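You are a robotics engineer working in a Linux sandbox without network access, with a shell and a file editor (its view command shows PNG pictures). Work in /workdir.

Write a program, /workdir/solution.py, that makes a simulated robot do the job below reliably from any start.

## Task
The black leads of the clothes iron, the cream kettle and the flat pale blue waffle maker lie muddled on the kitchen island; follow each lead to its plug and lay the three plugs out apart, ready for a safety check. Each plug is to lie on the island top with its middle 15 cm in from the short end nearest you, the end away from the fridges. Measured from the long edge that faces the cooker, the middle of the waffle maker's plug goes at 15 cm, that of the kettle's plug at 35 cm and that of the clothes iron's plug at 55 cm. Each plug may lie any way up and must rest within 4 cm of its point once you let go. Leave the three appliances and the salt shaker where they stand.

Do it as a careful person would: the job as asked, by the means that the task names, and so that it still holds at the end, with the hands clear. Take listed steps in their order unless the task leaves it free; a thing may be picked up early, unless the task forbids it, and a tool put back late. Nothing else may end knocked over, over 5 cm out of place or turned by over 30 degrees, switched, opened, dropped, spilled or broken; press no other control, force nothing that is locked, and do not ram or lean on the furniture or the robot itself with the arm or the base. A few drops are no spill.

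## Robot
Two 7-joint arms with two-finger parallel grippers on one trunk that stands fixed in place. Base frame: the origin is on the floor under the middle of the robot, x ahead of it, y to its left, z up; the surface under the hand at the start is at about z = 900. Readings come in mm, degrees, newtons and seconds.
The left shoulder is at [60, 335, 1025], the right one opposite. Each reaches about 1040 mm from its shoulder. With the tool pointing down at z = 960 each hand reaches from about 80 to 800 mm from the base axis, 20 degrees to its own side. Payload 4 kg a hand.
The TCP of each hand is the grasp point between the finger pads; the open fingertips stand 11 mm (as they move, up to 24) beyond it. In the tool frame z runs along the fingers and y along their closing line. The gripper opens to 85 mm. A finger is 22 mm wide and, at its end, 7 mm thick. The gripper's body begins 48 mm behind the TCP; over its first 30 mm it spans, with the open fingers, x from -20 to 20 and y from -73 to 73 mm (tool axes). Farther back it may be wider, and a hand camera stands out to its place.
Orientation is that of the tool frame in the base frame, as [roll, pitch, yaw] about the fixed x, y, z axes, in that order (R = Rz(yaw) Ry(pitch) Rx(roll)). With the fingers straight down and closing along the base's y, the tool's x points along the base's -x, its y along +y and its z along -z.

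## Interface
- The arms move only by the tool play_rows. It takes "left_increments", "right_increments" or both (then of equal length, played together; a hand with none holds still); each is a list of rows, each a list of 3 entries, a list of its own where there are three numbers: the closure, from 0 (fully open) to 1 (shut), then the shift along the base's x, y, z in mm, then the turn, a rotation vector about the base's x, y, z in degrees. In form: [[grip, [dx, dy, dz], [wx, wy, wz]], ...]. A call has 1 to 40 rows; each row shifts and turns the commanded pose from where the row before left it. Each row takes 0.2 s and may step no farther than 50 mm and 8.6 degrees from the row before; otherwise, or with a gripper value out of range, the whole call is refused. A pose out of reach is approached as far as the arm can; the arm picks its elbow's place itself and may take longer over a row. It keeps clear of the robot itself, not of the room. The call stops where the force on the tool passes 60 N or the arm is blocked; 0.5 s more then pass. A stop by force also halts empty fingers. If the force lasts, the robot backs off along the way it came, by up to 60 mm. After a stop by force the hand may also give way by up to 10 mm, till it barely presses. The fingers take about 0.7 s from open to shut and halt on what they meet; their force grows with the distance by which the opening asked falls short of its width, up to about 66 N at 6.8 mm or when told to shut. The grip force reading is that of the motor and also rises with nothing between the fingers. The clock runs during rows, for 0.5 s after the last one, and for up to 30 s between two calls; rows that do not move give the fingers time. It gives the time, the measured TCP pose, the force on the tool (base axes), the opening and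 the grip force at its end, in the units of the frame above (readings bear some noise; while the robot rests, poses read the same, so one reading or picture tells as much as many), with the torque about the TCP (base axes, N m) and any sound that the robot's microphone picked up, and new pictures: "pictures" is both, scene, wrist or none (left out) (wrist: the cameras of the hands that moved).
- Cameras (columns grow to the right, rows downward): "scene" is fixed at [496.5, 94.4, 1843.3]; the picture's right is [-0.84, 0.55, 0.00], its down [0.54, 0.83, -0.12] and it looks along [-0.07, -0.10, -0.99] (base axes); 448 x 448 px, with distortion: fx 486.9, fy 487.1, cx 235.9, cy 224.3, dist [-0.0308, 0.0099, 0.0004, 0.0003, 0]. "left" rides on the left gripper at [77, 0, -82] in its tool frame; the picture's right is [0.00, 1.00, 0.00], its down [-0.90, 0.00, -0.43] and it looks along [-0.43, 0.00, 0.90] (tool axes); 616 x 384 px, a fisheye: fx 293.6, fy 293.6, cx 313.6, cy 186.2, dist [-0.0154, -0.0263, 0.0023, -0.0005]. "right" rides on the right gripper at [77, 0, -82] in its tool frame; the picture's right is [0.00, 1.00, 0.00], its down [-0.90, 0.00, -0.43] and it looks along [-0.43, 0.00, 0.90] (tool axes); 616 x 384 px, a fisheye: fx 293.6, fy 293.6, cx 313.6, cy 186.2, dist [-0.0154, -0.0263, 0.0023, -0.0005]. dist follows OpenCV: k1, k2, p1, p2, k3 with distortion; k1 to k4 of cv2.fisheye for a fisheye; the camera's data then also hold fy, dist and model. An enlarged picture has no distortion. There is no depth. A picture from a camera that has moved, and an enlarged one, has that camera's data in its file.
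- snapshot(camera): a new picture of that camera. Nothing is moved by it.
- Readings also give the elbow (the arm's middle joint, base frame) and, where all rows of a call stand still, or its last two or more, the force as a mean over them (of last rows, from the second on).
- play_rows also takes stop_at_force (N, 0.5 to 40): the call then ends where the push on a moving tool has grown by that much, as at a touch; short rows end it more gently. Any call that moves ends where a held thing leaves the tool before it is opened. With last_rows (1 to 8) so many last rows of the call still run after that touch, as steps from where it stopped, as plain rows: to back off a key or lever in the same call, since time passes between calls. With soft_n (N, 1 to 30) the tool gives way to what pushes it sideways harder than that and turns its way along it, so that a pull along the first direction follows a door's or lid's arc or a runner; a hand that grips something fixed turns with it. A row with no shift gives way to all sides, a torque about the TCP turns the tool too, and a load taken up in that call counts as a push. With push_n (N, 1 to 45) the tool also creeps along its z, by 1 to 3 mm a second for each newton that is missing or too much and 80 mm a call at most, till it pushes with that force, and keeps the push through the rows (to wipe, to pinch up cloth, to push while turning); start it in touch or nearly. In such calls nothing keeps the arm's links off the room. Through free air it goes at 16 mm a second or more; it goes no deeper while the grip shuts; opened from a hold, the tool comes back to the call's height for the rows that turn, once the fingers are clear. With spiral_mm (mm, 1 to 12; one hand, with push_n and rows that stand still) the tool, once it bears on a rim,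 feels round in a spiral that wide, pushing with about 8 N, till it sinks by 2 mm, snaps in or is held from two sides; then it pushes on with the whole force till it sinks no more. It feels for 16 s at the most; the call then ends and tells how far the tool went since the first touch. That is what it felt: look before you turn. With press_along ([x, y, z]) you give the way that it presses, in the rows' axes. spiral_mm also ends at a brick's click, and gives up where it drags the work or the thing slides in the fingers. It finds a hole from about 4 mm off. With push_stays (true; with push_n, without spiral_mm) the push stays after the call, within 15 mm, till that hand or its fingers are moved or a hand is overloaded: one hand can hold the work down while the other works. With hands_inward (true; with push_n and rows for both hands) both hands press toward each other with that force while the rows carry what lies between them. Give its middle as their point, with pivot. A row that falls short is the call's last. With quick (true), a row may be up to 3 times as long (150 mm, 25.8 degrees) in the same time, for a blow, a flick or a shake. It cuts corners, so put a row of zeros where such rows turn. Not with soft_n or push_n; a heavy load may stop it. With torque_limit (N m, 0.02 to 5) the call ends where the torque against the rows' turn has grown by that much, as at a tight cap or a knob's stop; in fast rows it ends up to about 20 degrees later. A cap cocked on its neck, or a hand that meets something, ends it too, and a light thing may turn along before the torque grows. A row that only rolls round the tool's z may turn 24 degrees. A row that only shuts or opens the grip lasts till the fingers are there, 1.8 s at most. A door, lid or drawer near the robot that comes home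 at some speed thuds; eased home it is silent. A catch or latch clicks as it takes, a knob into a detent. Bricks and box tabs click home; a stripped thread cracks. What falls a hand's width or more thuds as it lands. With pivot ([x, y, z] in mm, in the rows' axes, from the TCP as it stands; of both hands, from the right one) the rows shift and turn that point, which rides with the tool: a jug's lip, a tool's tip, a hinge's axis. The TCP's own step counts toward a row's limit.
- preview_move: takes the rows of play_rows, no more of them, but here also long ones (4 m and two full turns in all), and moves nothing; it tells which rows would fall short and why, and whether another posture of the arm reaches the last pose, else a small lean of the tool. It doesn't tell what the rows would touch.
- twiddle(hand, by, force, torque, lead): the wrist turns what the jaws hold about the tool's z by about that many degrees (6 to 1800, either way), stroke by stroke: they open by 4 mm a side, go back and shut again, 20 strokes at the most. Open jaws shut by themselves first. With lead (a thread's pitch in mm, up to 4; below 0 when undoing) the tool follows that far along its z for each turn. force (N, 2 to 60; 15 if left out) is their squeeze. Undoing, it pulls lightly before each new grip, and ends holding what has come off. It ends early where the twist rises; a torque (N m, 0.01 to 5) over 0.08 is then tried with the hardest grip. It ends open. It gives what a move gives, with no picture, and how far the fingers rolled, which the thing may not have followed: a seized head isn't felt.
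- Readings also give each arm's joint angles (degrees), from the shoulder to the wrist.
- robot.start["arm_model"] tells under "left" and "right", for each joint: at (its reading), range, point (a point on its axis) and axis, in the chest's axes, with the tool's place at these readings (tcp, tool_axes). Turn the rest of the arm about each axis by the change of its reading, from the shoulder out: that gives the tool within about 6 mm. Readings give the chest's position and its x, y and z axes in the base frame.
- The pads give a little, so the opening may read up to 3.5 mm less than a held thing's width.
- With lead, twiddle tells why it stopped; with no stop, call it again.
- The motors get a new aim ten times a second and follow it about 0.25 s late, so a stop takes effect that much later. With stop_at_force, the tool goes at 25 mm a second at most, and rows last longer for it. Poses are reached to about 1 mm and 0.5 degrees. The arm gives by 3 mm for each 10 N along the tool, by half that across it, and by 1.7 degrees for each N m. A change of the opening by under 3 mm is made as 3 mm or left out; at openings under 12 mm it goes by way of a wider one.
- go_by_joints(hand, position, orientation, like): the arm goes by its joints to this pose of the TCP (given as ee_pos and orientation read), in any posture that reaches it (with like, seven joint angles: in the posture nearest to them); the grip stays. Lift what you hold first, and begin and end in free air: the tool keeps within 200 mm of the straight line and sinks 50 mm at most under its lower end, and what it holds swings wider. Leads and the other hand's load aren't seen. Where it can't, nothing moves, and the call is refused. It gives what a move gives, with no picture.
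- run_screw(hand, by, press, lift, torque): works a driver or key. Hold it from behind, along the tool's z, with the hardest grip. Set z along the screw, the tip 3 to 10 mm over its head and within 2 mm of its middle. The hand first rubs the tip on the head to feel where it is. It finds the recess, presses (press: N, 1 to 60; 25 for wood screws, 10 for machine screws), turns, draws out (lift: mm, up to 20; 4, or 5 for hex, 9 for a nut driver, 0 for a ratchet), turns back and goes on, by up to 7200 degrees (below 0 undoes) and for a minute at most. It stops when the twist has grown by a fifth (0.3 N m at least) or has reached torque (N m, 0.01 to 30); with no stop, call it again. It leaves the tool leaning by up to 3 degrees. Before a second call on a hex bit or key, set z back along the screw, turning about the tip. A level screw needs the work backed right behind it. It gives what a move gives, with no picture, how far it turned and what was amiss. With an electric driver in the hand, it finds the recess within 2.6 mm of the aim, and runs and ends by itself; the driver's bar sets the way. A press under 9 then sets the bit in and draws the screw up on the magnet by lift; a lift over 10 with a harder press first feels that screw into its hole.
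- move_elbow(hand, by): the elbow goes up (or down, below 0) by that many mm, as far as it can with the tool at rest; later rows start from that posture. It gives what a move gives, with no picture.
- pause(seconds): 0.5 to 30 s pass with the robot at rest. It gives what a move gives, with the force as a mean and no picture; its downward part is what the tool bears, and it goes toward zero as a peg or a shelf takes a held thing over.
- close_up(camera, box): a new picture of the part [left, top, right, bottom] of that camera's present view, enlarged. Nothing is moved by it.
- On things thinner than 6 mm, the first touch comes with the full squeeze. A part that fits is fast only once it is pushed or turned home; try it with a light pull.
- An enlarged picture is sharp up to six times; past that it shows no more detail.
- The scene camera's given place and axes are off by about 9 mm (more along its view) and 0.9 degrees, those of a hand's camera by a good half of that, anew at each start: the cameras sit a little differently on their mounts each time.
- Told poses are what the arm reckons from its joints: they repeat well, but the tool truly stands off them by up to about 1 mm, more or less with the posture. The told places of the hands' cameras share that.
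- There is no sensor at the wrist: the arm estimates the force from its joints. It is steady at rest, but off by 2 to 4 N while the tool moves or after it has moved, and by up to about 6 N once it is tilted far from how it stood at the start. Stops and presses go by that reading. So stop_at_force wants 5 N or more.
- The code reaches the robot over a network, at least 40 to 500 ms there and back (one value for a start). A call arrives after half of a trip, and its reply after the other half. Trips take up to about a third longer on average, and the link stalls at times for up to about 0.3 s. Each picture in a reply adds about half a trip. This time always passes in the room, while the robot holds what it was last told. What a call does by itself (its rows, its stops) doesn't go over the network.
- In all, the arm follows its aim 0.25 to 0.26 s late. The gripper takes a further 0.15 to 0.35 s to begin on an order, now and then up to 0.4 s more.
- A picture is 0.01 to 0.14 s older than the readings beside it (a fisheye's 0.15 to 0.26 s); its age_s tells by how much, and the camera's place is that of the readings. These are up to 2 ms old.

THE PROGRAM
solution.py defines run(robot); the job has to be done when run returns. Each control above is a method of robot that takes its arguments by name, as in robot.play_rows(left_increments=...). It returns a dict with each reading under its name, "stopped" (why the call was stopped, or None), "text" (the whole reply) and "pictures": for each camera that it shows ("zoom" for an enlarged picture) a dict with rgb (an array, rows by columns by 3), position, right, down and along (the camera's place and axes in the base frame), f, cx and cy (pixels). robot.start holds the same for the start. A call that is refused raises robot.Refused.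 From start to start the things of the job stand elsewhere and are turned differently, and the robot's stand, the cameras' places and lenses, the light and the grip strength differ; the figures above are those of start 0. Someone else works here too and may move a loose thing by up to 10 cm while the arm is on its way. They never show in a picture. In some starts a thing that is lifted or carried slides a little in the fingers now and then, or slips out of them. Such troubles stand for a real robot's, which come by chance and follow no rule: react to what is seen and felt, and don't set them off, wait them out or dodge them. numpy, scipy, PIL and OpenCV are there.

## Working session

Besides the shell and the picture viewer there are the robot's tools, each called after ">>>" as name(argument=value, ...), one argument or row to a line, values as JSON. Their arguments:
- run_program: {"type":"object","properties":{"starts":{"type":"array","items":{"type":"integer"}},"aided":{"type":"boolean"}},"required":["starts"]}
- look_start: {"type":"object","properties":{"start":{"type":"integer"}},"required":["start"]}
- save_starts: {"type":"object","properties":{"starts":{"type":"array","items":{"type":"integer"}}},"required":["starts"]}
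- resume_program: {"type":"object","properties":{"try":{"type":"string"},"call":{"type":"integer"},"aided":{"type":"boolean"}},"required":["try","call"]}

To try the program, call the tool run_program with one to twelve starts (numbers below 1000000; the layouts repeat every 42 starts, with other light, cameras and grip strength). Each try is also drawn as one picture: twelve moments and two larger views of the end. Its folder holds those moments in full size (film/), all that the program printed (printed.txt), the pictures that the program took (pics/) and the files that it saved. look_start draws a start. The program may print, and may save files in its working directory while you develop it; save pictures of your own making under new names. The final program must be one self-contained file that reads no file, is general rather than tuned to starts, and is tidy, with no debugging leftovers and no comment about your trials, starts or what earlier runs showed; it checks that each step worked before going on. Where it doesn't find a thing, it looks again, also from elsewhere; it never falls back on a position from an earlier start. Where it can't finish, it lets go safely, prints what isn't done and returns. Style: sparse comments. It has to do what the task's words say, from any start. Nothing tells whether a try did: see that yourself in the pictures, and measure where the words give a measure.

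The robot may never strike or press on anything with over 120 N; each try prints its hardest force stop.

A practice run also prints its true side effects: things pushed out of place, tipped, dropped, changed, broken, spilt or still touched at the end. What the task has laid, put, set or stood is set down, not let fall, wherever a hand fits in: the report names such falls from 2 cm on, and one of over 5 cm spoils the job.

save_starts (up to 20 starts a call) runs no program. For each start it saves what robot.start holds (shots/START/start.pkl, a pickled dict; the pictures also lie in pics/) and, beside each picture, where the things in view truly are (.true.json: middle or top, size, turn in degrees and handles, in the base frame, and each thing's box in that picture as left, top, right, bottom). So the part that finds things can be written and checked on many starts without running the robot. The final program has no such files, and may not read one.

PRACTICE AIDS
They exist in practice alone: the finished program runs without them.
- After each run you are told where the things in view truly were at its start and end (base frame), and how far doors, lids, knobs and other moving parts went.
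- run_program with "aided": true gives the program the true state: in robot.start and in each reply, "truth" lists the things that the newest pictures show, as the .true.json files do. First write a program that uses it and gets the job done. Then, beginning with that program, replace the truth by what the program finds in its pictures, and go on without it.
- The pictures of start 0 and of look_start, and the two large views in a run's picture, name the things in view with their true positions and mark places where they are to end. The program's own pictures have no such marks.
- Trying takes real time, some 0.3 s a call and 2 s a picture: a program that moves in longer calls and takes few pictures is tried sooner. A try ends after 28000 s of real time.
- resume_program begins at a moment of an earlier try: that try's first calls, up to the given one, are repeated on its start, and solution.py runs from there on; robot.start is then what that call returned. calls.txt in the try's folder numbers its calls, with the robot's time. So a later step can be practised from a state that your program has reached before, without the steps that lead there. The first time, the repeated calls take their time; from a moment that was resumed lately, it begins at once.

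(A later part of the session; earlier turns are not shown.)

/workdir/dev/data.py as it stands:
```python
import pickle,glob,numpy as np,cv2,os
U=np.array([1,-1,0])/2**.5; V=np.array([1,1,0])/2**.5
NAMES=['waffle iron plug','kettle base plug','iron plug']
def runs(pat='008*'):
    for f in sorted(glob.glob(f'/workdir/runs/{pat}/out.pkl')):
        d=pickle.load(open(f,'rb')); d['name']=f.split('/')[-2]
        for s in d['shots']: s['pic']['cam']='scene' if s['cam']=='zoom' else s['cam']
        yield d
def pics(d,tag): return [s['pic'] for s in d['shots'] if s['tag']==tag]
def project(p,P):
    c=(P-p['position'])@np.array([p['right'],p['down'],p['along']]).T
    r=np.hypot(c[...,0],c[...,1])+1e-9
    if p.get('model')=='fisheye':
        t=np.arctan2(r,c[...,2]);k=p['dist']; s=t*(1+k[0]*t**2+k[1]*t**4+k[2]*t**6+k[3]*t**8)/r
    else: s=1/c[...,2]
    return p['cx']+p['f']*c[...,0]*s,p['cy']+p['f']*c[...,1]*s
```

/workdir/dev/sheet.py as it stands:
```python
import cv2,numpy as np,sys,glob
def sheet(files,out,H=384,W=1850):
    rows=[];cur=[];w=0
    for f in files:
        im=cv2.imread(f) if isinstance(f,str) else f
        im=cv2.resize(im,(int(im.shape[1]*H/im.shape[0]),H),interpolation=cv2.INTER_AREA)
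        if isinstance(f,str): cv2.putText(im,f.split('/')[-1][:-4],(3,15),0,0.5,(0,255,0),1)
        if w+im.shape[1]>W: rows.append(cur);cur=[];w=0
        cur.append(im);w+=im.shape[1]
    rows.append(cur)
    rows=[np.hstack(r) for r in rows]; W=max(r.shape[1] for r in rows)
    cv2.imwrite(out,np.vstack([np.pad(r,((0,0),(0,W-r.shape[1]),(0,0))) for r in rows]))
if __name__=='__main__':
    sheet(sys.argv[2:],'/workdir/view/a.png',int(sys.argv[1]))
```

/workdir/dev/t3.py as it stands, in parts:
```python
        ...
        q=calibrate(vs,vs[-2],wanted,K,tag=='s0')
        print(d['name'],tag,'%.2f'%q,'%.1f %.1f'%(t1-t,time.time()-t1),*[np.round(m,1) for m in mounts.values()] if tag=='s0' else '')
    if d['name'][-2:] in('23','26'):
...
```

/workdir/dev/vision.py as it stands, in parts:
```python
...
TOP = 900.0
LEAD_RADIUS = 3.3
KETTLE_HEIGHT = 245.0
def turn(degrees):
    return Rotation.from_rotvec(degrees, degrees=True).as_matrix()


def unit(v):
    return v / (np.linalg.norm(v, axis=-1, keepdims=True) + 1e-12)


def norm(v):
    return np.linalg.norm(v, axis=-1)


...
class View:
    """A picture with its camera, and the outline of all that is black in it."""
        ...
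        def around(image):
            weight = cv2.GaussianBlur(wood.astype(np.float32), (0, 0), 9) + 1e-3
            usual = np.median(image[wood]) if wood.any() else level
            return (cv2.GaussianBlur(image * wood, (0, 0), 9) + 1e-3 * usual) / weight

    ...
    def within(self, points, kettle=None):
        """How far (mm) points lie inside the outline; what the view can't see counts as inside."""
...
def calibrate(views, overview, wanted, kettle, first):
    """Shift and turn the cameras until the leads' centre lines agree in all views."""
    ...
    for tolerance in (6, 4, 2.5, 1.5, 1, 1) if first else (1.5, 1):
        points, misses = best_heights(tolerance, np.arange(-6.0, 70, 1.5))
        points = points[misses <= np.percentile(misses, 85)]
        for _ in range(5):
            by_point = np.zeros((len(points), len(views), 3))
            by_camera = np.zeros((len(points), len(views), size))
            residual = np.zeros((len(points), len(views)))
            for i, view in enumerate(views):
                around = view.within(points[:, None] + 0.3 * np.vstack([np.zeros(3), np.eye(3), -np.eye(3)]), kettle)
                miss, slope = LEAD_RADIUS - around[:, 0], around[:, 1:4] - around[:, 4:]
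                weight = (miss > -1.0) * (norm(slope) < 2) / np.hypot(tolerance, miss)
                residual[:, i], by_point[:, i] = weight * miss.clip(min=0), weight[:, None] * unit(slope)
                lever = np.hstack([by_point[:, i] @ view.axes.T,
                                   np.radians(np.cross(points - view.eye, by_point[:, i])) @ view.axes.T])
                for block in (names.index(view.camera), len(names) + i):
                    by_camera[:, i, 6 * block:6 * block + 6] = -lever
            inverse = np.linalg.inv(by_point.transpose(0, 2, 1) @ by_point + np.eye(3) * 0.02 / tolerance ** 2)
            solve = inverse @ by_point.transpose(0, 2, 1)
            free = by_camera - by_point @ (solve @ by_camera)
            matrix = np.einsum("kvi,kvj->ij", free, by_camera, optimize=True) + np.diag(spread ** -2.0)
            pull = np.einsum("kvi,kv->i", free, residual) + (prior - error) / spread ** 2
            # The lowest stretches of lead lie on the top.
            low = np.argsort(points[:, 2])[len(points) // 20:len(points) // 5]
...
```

View /workdir/view/a.png

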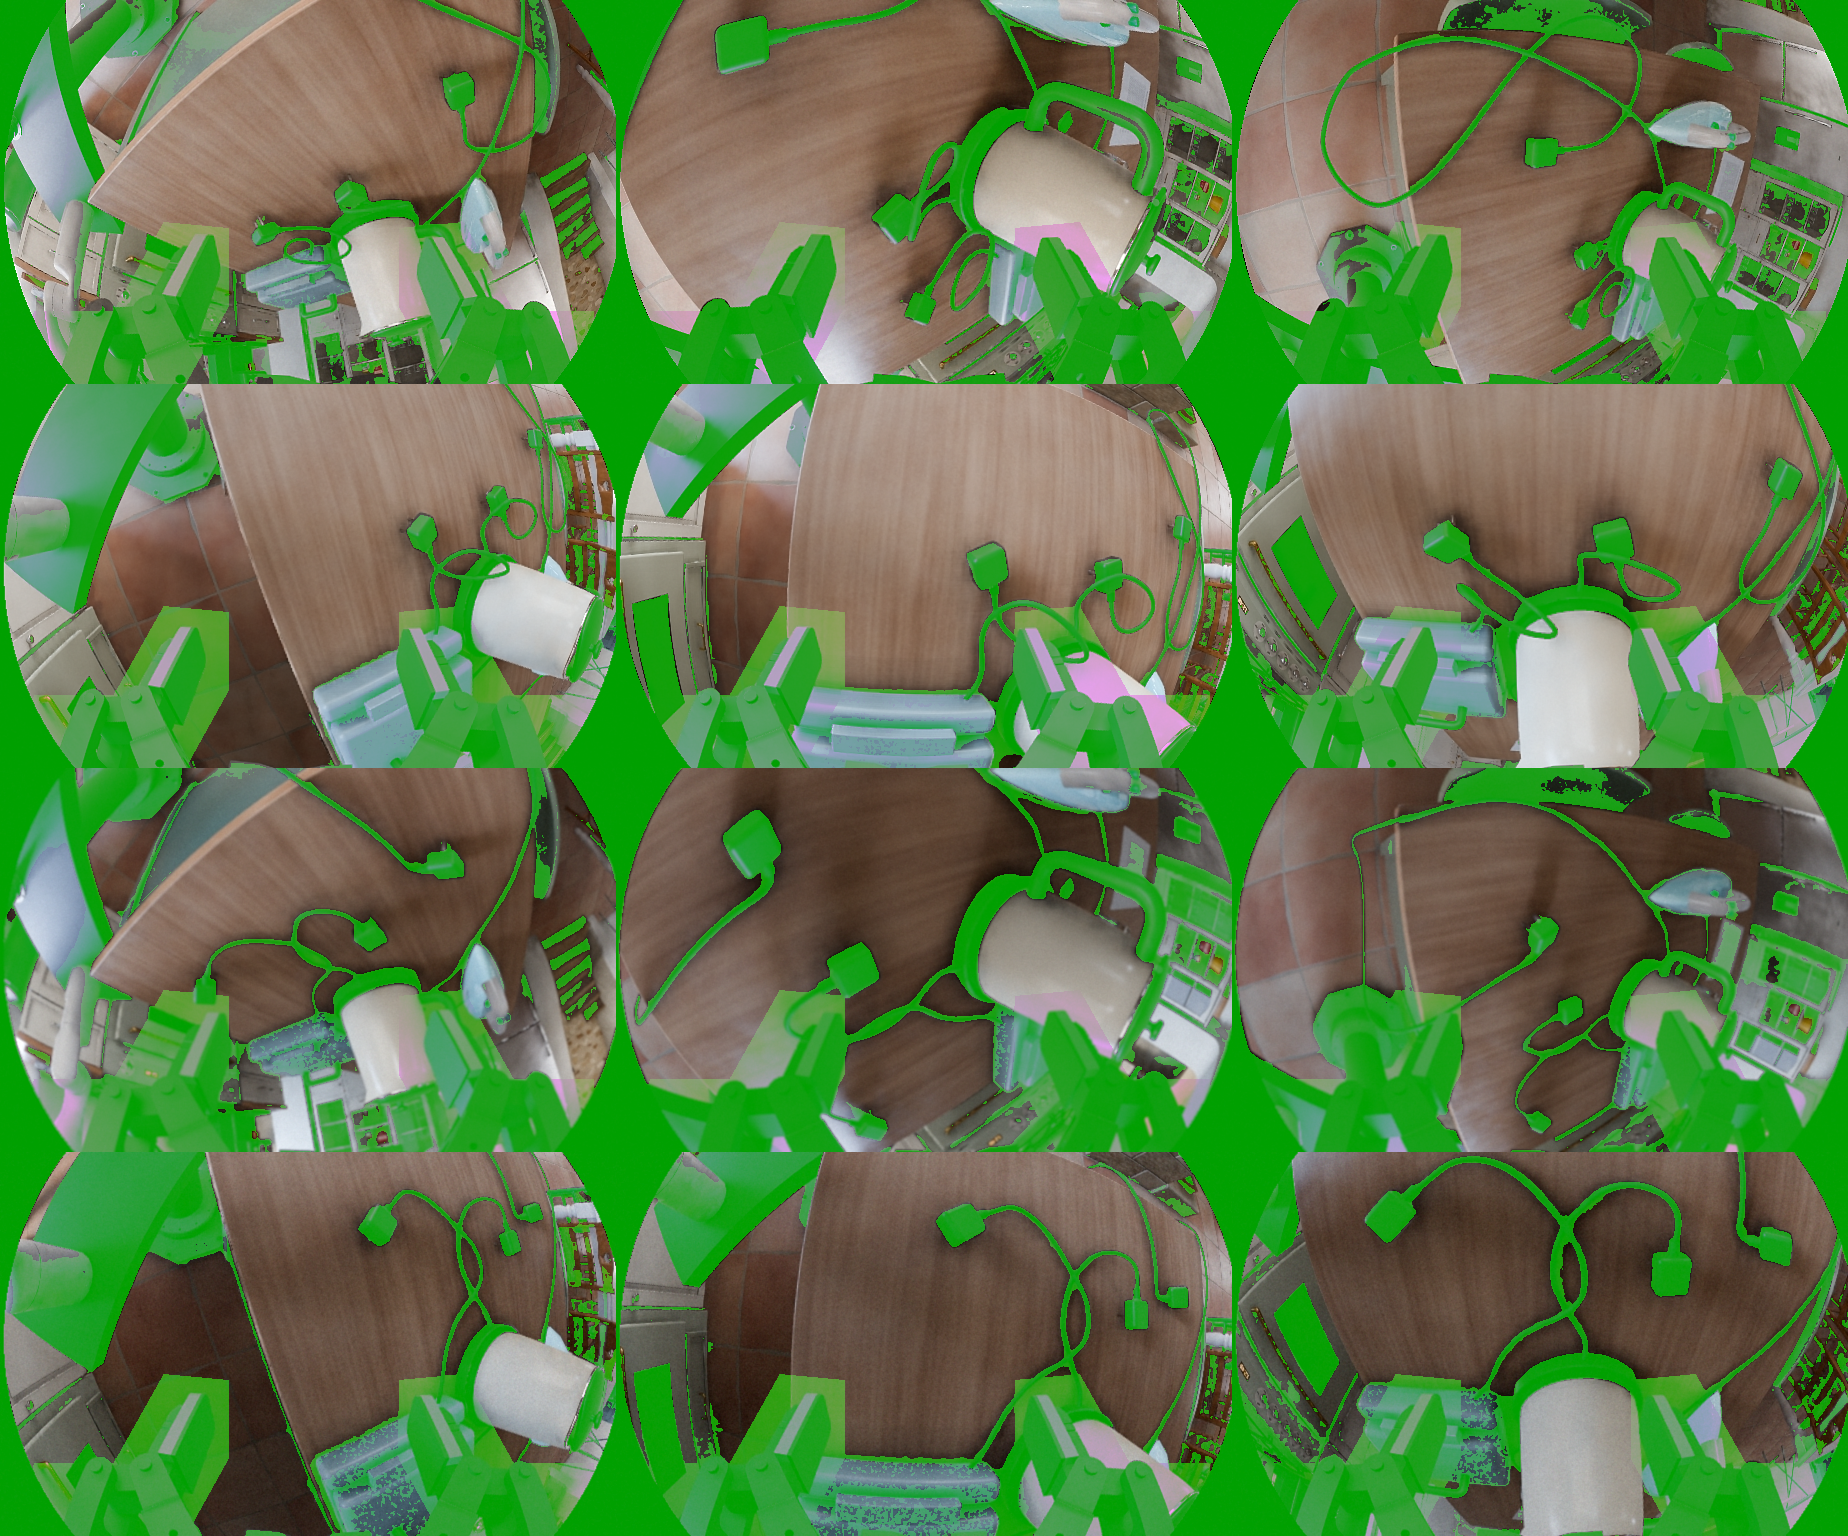

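```bash
cd /workdir/dev; python3 - <<'E'
s=open('vision.py').read()
old=s[s.index("                around = view.within(points[:, None] + 0.3"):s.index("                lever = np.hstack")]
new='''                around = view.within(points[:, None] + 0.3 * np.vstack([np.zeros(3), np.eye(3), -np.eye(3)]), kettle)
                slope, ray = (around[:, 1:4] - around[:, 4:]) / 0.6, unit(points - view.eye)
                slope -= ray * (slope * ray).sum(1, keepdims=True)
                miss = (LEAD_RADIUS - 1.2 - around[:, 0]).clip(min=0) + 0.8 * norm(slope)
                weight = (around[:, 0] < LEAD_RADIUS + 0.8) * (norm(slope) < 2) / np.hypot(tolerance, miss)
                residual[:, i], by_point[:, i] = weight * miss, weight[:, None] * unit(slope)
'''
s=s.replace(old,new).replace("LEAD_RADIUS = 3.3","LEAD_RADIUS = 3.5")
s+='''

class Hull:
    """How deep each point near the island top lies inside the black outlines of all views."""

    CELL = 2.0
    LOW = np.array([-40.0, -40.0, -6.0])
    SHAPE = (124, 196, 38)

    def __init__(self, views, island, kettle):
        self.views, self.island, self.kettle = views, island, kettle
        coarse = np.indices(self.SHAPE).reshape(3, -1).T
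        near = coarse[self.measure(self.LOW + self.CELL * (2 * coarse + 0.5), -4.5) > -4.5]
        fine = (2 * near[:, None] + np.indices((2, 2, 2)).reshape(3, -1).T).reshape(-1, 3)
        self.grid = np.full(2 * np.array(self.SHAPE), -4.0, np.float32)
        self.grid[tuple(fine.T)] = self.measure(self.LOW + self.CELL * fine, -4.0).clip(min=-4)

    def measure(self, points, floor=-30.0):
        """One view alone counts for little, as a highlight may break a lead's outline in it."""
        world = self.island.to_base(points.reshape(-1, 3))
        least, second = np.full((2, len(world)), 20.0)
        live = np.arange(len(world))
        for view in self.views:
            depth = view.within(world[live], self.kettle)
            second[live] = np.minimum(second[live], np.maximum(least[live], depth))
            least[live] = np.minimum(least[live], depth)
            live = live[second[live] > floor]
        depth = np.maximum((least + second) / 2, np.minimum(second - 1.5, 1.0) + 0.15 * least.clip(max=0))
        return np.where(second > floor, depth, floor).reshape(points.shape[:-1])

    def at(self, points):
        index = np.moveaxis((points - self.LOW) / self.CELL, -1, 0)
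        return ndimage.map_coordinates(self.grid, index.reshape(3, -1), order=1, cval=-4.0).reshape(index.shape[1:])

    def cells(self, least):
        index = np.argwhere(self.grid >= least)
        return self.LOW + self.CELL * index, self.grid[tuple(index.T)]


class Island:
    """Axes at the near corner: u in from the short end, v in from the cooker's edge, z up."""

    def __init__(self, corner, heading):
        self.origin, self.heading = np.array([*corner, TOP]), heading
        self.axes = turn([0, 0, heading]).T

    def to_base(self, points):
        return self.origin + np.asarray(points) @ self.axes

    def from_base(self, points):
        return (points - self.origin) @ self.axes.T


BODY = np.array([18.0, 20.0, 12.0])
SLEEVE = np.array([0.0, -34.0, 0.0])
BALLS = np.array([(*((BODY - 5) * k), 4.6) for k in itertools.product((-1, 0, 1), (-1, 0, 1), (-1, 1))]
                 + [(0, -23, 0, 5.2), (0, -26, 0, 5.2), (0, -29, 0, 5.2)] * 2)


class Plug:
    """The body's centre and axes: x across, the sleeve along -y, the pins along -z."""

    def __init__(self, centre, axes, misfit):
        self.centre, self.axes, self.misfit = centre, axes, misfit

    def points(self, local):
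        return self.centre + local @ self.axes.T

    def distance(self, points):
        return norm((np.abs((points - self.centre) @ self.axes) - BODY).clip(min=0))


def fit_plug(hull, centre):
    """The pose in which body and sleeve lie wholly within the outlines."""
    angles = [(roll, pitch, yaw) for roll in (0, -45, 45, 90) for pitch in range(-75, 90, 25) for yaw in range(0, 360, 20)]
    axes = Rotation.from_euler("yxz", angles, degrees=True).as_matrix()
    centres = np.tile(centre, (len(axes), 1))
    for keep, steps in ((120, 3), (16, 6), (1, 12)):
        for _ in range(steps):
            levers = BALLS[:, :3] @ axes.transpose(0, 2, 1)
            probe = (centres[:, None] + levers)[:, :, None] + np.vstack([np.zeros(3), np.eye(3)]) * 0.7
            depth = hull.at(probe)
            miss = (BALLS[:, 3] - depth[..., 0]).clip(min=0)
            slope = (depth[..., 1:] - depth[..., :1]) / 0.7 * (miss > 0)[..., None]
            rows = np.concatenate([slope, np.radians(np.cross(levers, slope))], -1)
            across = rows.transpose(0, 2, 1)
            step = np.linalg.solve(across @ rows + np.diag([1, 1, 1, 0.1, 0.1, 0.1]), across @ miss[..., None])[..., 0]
            centres, axes = centres + step[:, :3], turn(step[:, 3:]) @ axes
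        misfit = norm(miss)
        best = np.argsort(misfit)[:keep]
        centres, axes, misfit = centres[best], axes[best], misfit[best]
    return Plug(centres[0], axes[0] * (1, 1, 1) if axes[0, 2, 2] > 0 else axes[0] * (-1, 1, -1), misfit[0])


def find_plugs(hull, free):
    points, depth = hull.cells(8.0)
    keep = free(points, 16) & (points[:, 2] > 8) & (points[:, 2] < 60)
    points, depth = points[keep], depth[keep]
    plugs = []
    while len(points) and len(plugs) < 6:
        peak = points[depth.argmax()]
        near = (norm(points - peak) < 14) & (depth > depth.max() - 2.5)
        plugs.append(fit_plug(hull, points[near].mean(0)))
        keep = (norm(points - peak) > 14) & (plugs[-1].distance(points) > 6)
        points, depth = points[keep], depth[keep]
    return sorted(plugs, key=lambda plug: plug.misfit)
'''
open('vision.py','w').write(s)
E
cat > t4.py <<'E'
from data import *
from vision import *
from sheet import sheet
import time,sys
out=[]
for d in runs():
    O=d['O']; isl=Island(O[:2],-45)
    mounts={c:np.zeros(6) for c in('scene','left','right')}
    for tag in [t for t in d['truths'] if t[0]=='s'][:4]:
        T=d['truths'][tag]; K=np.array(T['kettle base']['centre'][:2]) if 'kettle base' in T else (O+419*U+336*V)[:2]; k=isl.from_base(np.r_[K,0])[:2]
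        wanted=lambda P:((P-O)@U>15)&((P-O)@U<380)&((P-O)@V>20)&((P-O)@V<680)&(norm(P[...,:2]-K)>110)
        free=lambda P,m:(P[...,0]>0)&(P[...,0]<395-m)&(P[...,1]>0)&(P[...,1]<700)&(norm(P[...,:2]-k)>90+m)
        vs=[View(p,p['cam'],mounts) for p in pics(d,tag)]
        q=calibrate(vs,vs[-2],wanted,K,tag=='s0'); t=time.time()
        H=Hull(vs[::-1],isl,K); t1=time.time(); pl=find_plugs(H,free)
        msg=''
        for p in pl:
            c=isl.to_base(p.points(np.array([0,0,-9.5]))); n=min(NAMES,key=lambda n:norm(c-T[n]['centre']))
            ax=isl.axes.T@p.axes; yaw=np.degrees(np.arctan2(ax[1,0],ax[0,0]))
            msg+=' |%s %.1f %s y%d t%d/%d'%(n[0],p.misfit,np.round(c-T[n]['centre']).astype(int),(yaw-T[n]['yaw']+180)%360-180,np.degrees(np.arccos(ax[2,2])),T[n]['tilt'])
        if tag=='s0': print(*[np.round(m,1) for m in mounts.values()],'%.1f %.1f'%(t1-t,time.time()-t1))
        print(d['name'][9:],tag,'%.2f'%q,msg.replace('  ',' '))
        if (d['name'][9:],tag) in (('22','s0'),('22','s3'),('23','s0'),('29','s1'),('38','s0'),('4','s0')):
            g=H.grid; z=g.argmax(2)*2-6; m=g.max(2)
            im=cv2.applyColorMap(np.clip(z*4,0,255).astype('u1'),cv2.COLORMAP_TURBO)*np.clip((m+0)/3,0,1)[...,None]
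            out.append(cv2.resize(im[60:235,60:320].astype('u1'),None,fx=2.4,fy=2.4))
sheet(out,'/workdir/view/a.png',410)
E
python3 t4.py
```

```text
[ 3.4 -2.6 17.9 -0.2 -0.6  1.5] [-0.9 -5.3  7.2  0.5 -0.4 -0.1] [-4.1 -3.1 -2.4 -0.3  0.6 -0. ] 2.9 0.1
22 s0 2.67  |k 8.3 [1 0 2] y2 t6/1 |w 10.1 [ 1 -1 0] y7 t24/21 |i 10.9 [1 0 1] y-2 t29/25
22 s1 2.65  |k 8.2 [0 0 1] y-2 t6/1 |i 11.0 [1 0 1] y-2 t30/25 |w 11.3 [ 0 -1 -1] y-1 t28/25
22 s2 2.60  |k 8.9 [1 0 1] y-3 t5/1 |i 9.6 [0 1 0] y7 t26/25 |i 9.6 [-9 3 4] y90 t69/25 |w 10.9 [ 0 -1 -1] y0 t29/25
22 s3 2.65  |i 9.3 [ 0 1 -1] y6 t23/25 |i 9.3 [ 0 1 -1] y6 t23/25 |w 9.9 [ 1 -1 -1] y-1 t29/25 |k 12.2 [ 1 -1 0] y4 t47/52
[ 0.5 -5.3  6.1  0.3 -0.4  0. ] [-1.4  1.2  3.2  0.1  0.1 -0.7] [ 3.2 -0.8 -1.4 -0.1  0.5  0.1] 2.8 0.1
23 s0 2.61  |w 0.2 [-324  63  12] y-166 t84/8 |w 8.6 [ 0 -3 -1] y-2 t10/8 |k 8.6 [ 1 -3 -1] y0 t7/6 |i 12.8 [ 2 -1 -1] y-3 t7/1
23 s1 2.55  |w 7.9 [ 0 -3 -1] y0 t30/27 |k 8.9 [ 1 -2 -1] y0 t7/6 |i 11.2 [ 0 -8 1] y3 t41/1
23 s2 2.52  |w 0.3 [-324  37  16] y140 t70/27 |i 8.3 [ 2 -2 0] y-4 t10/6 |w 8.3 [ 0 -3 -1] y3 t24/27 |k 10.8 [ -6 -10  8] y46 t64/6
23 s3 2.54  |w 0.0 [-273  48  14] y-67 t82/23 |k 6.7 [196 -91 19] y-61 t34/29 |i 8.1 [ 1 -2 0] y-4 t9/6 |w 9.9 [-1 -3 -2] y3 t26/23 |k 10.7 [ 2 -2 -3] y-3 t29/29
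[ 0.3  5.9 -5.5 -1.2 -0.2  0.7] [ 2.5 -2.9 10.2 -0.2 -0.3  0.7] [ 2.  -3.9  5.3  0.   0.4  0.1] 2.6 0.1
24 s0 2.14  |w 1.0 [-313 -36  0] y113 t80/1 |i 7.7 [ 2 -2 -6] y0 t10/2 |k 9.7 [ 0 -2 -5] y0 t13/7 |w 14.5 [ 1 -2 -6] y-6 t3/1
24 s1 2.17  |w 1.4 [-225  -4  -4] y-79 t77/7 |i 8.2 [ 2 -2 -9] y-4 t9/2 |k 8.7 [ 1 -1 -8] y-5 t12/13 |w 13.0 [ 3 3 -8] y-1 t27/7
24 s2 2.14  |w 0.6 [-223  -4  3] y-78 t79/7 |i 8.9 [ 2 -3 -4] y-2 t2/5 |k 10.9 [ 1 -1 -3] y0 t18/13 |w 13.3 [ 3 5 -4] y0 t27/7
24 s3 2.16  |w 0.9 [-260  14  6] y160 t78/90 |i 9.3 [ 0 -3 -1] y0 t1/5 |k 11.2 [ 0 -2 -1] y0 t27/20 |w 13.0 [ 14 -14 -1] y176 t87/90
[  5.8   1.9 -12.3   0.2   1.    0.8] [-7.2 -0.3 -3.5  0.1  0.2  0.2] [ 1.1  0.3 -2.6  0.1  0.2 -0.5] 3.0 0.1
26 s0 2.24  |k 5.9 [0 1 0] y-2 t2/2 |i 8.5 [-1 -1 1] y1 t10/0 |w 10.2 [0 0 1] y1 t0/1
26 s1 2.50  |k 7.3 [0 2 1] y-3 t0/2 |w 9.4 [-1 0 1] y-3 t20/17 |i 9.7 [-2 -1 1] y0 t16/0
26 s2 2.56  |i 6.2 [1 1 1] y-1 t40/37 |k 8.7 [-1 0 1] y-4 t4/2 |w 8.8 [0 0 0] y-4 t17/17
26 s3 2.48  |w 1.0 [-204  9  34] y76 t83/17 |i 6.4 [1 1 1] y0 t42/37 |k 7.8 [-1 -1 1] y-4 t2/3 |w 8.1 [ 0 -1 -1] y-3 t15/17
[  5.4   2.1 -20.8   0.2  -0.1  -0.2] [-0.5  5.1  6.9 -0.1  0.3  0.5] [ -4.9   3.8 -10.7  -0.2   0.4   0. ] 2.4 0.1
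29 s0 2.51  |i 7.5 [0 0 0] y0 t4/3 |w 7.6 [ 0 -1 0] y0 t8/5 |k 9.3 [-2 -1 1] y1 t3/9
29 s1 2.46  |i 7.6 [1 0 0] y0 t1/3 |w 8.6 [-1 14 4] y153 t89/29 |k 10.8 [-1 -2 0] y0 t39/30
29 s2 2.32  |w 8.9 [-2 -5 -4] y87 t79/29 |k 11.7 [-2 -4 0] y1 t37/30 |i 12.2 [ 1 2 -2] y-30 t82/90
29 s3 2.32  |w 8.3 [ 1 -4 -2] y0 t53/35 |k 10.1 [ 0 -1 -1] y-1 t16/15 |i 12.8 [ 2 2 -2] y-43 t84/90
[  2.2  10.6 -14.3  -0.   -0.8  -0.4] [ -1.6   1.3 -14.9  -0.1   0.1  -0.2] [-4.4  0.7 -4.9 -0.1 -0.4 -0.1] 2.9 0.1
32 s0 2.57  |w 0.0 [-367 -17  -5] y-154 t65/25 |k 8.4 [-3 0 2] y0 t9/1 |i 8.5 [ 0 -1 1] y5 t3/7 |w 11.3 [2 8 2] y29 t57/25
32 s1 2.63  |w 0.0 [-255  13  -9] y-136 t51/44 |i 8.2 [-1 0 1] y6 t4/7 |k 8.3 [-1 1 0] y0 t23/25 |w 8.3 [0 0 0] y2 t50/44
32 s2 2.68  |w 0.0 [-256  11  -6] y-160 t68/45 |i 7.8 [ 0 -1 1] y0 t2/10 |k 7.9 [-2 0 0] y-5 t22/25 |w 8.8 [-1 0 0] y2 t48/45
32 s3 2.68  |w 0.0 [-255  12  -3] y-159 t69/45 |i 8.3 [ 0 -1 0] y4 t9/11 |k 9.2 [-1 0 0] y-7 t26/25 |w 9.5 [0 0 0] y-2 t46/45
[ 4.1 -4.5  3.8  0.4 -0.   0.3] [-0.7  3.6 -7.8 -0.7 -0.   0.1] [ 1.1  1.4 -3.2 -0.1  0.2 -0.4] 3.0 0.2
38 s0 2.11  |w 8.6 [0 1 1] y5 t6/0 |k 9.0 [ 1 -2 0] y-5 t5/0 |i 9.9 [-1 -1 1] y2 t5/11
38 s1 2.09  |k 8.9 [ 0 -1 1] y-6 t0/2 |w 9.0 [-1 -1 -1] y6 t45/43 |i 9.8 [-1 0 1] y1 t4/11
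38 s2 2.06  |w 8.8 [ 1 0 -3] y0 t42/43 |k 9.1 [ 1 -1 1] y-4 t2/2 |i 10.2 [-2 0 1] y3 t2/11
38 s3 2.17  |k 8.9 [ 0 -2 1] y-5 t0/1 |w 9.0 [ 1 0 -1] y0 t43/43 |i 9.9 [-1 -1 0] y4 t7/11
[ -0.8  -3.6 -19.4  -0.1  -0.4  -0.3] [ 1.9  2.7 -0.3  0.1  0.  -0. ] [-1.   1.9 -1.1  0.   0.1 -0.4] 2.6 0.1
4 s0 2.63  |i 7.3 [0 2 2] y1 t2/4 |w 9.0 [0 2 2] y2 t1/2 |k 10.7 [1 2 2] y-3 t5/1
4 s1 2.63  |i 7.5 [0 2 2] y-1 t3/4 |w 8.6 [-2 2 0] y-4 t16/17 |w 8.7 [-2 2 0] y-4 t16/17 |k 11.3 [1 2 1] y2 t4/1
4 s2 2.69  |i 8.1 [0 2 2] y3 t6/8 |w 9.2 [-1 1 0] y-5 t15/16 |k 12.4 [0 1 3] y-2 t37/33
4 s3 2.61  |i 7.6 [-1 2 2] y1 t5/9 |w 9.5 [0 1 1] y-4 t13/15 |k 10.1 [1 2 2] y3 t5/3
```

View /workdir/view/a.png

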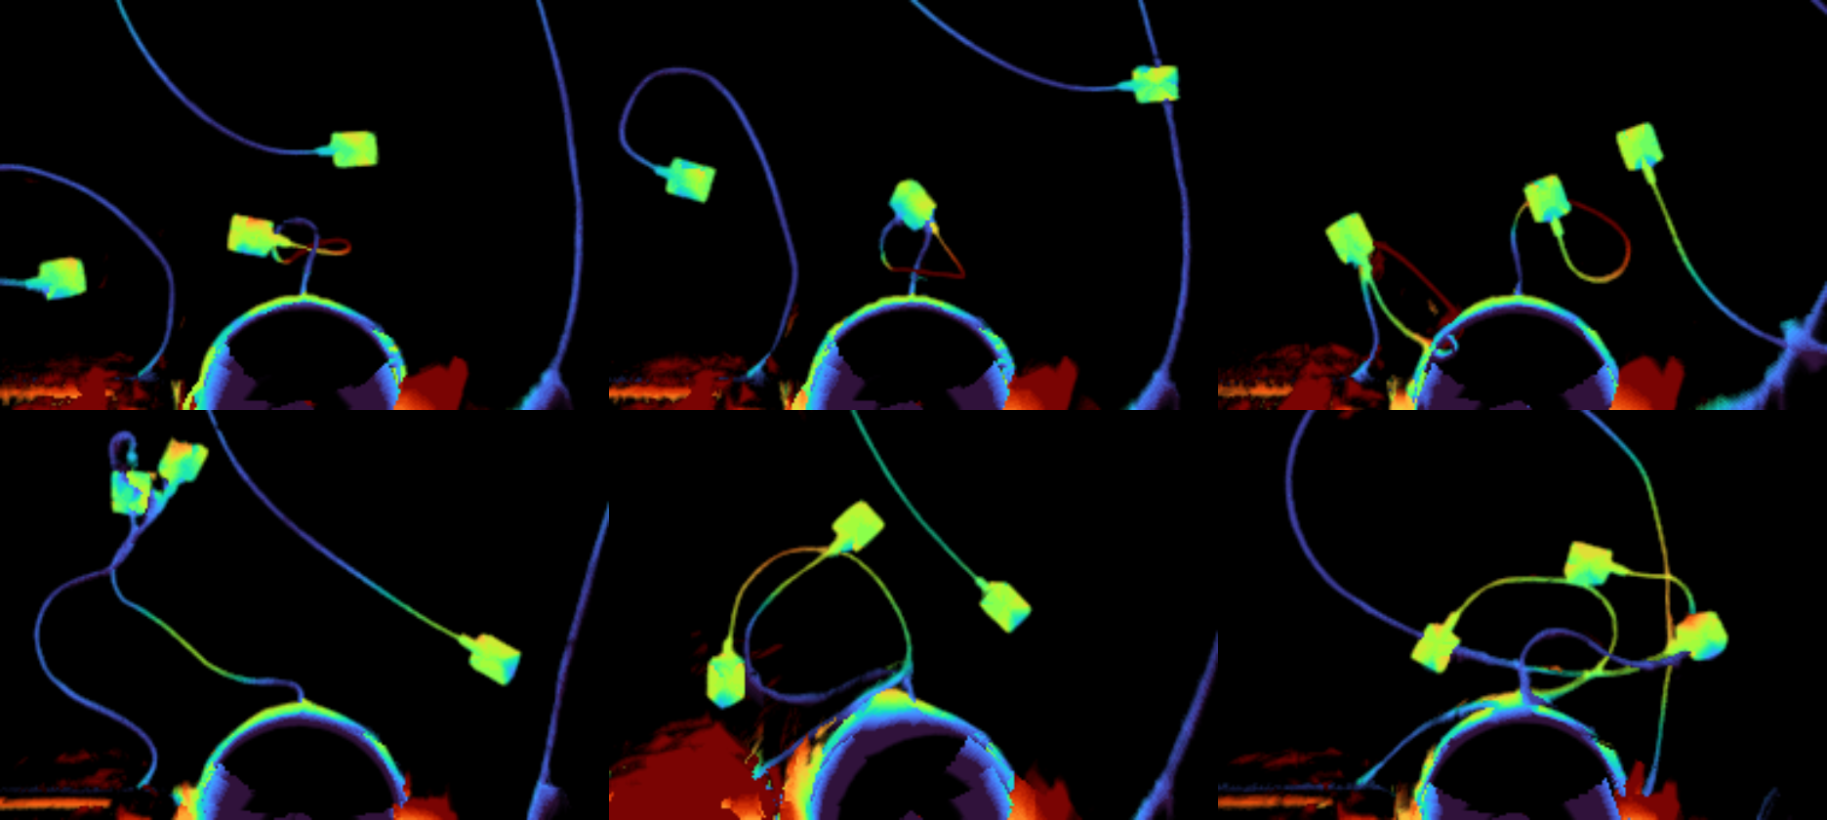

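```bash
cd /workdir; ls; ls dev runs | head -100; wc -l dev/*.py solution.py
```

```text
dev
pics
runs
shots
solution.py
start0
view
dev:
aided1.py
aided2.py
common.py
data.py
l2.py
list.py
mont.py
optview.py
sheet.py
t1.py
t2.py
t3.py
t4.py
vision.py
zs.py

runs:
004_start20
005_start0
006_start0
007_start0
007_start1
008_start22
008_start23
008_start24
008_start26
008_start29
008_start32
008_start38
008_start4
  151 dev/aided1.py
  162 dev/aided2.py
   14 dev/common.py
   16 dev/data.py
    4 dev/l2.py
   12 dev/list.py
   11 dev/mont.py
   47 dev/optview.py
   14 dev/sheet.py
   18 dev/t1.py
   15 dev/t2.py
   17 dev/t3.py
   27 dev/t4.py
  284 dev/vision.py
   13 dev/zs.py
  162 solution.py
  967 total
```

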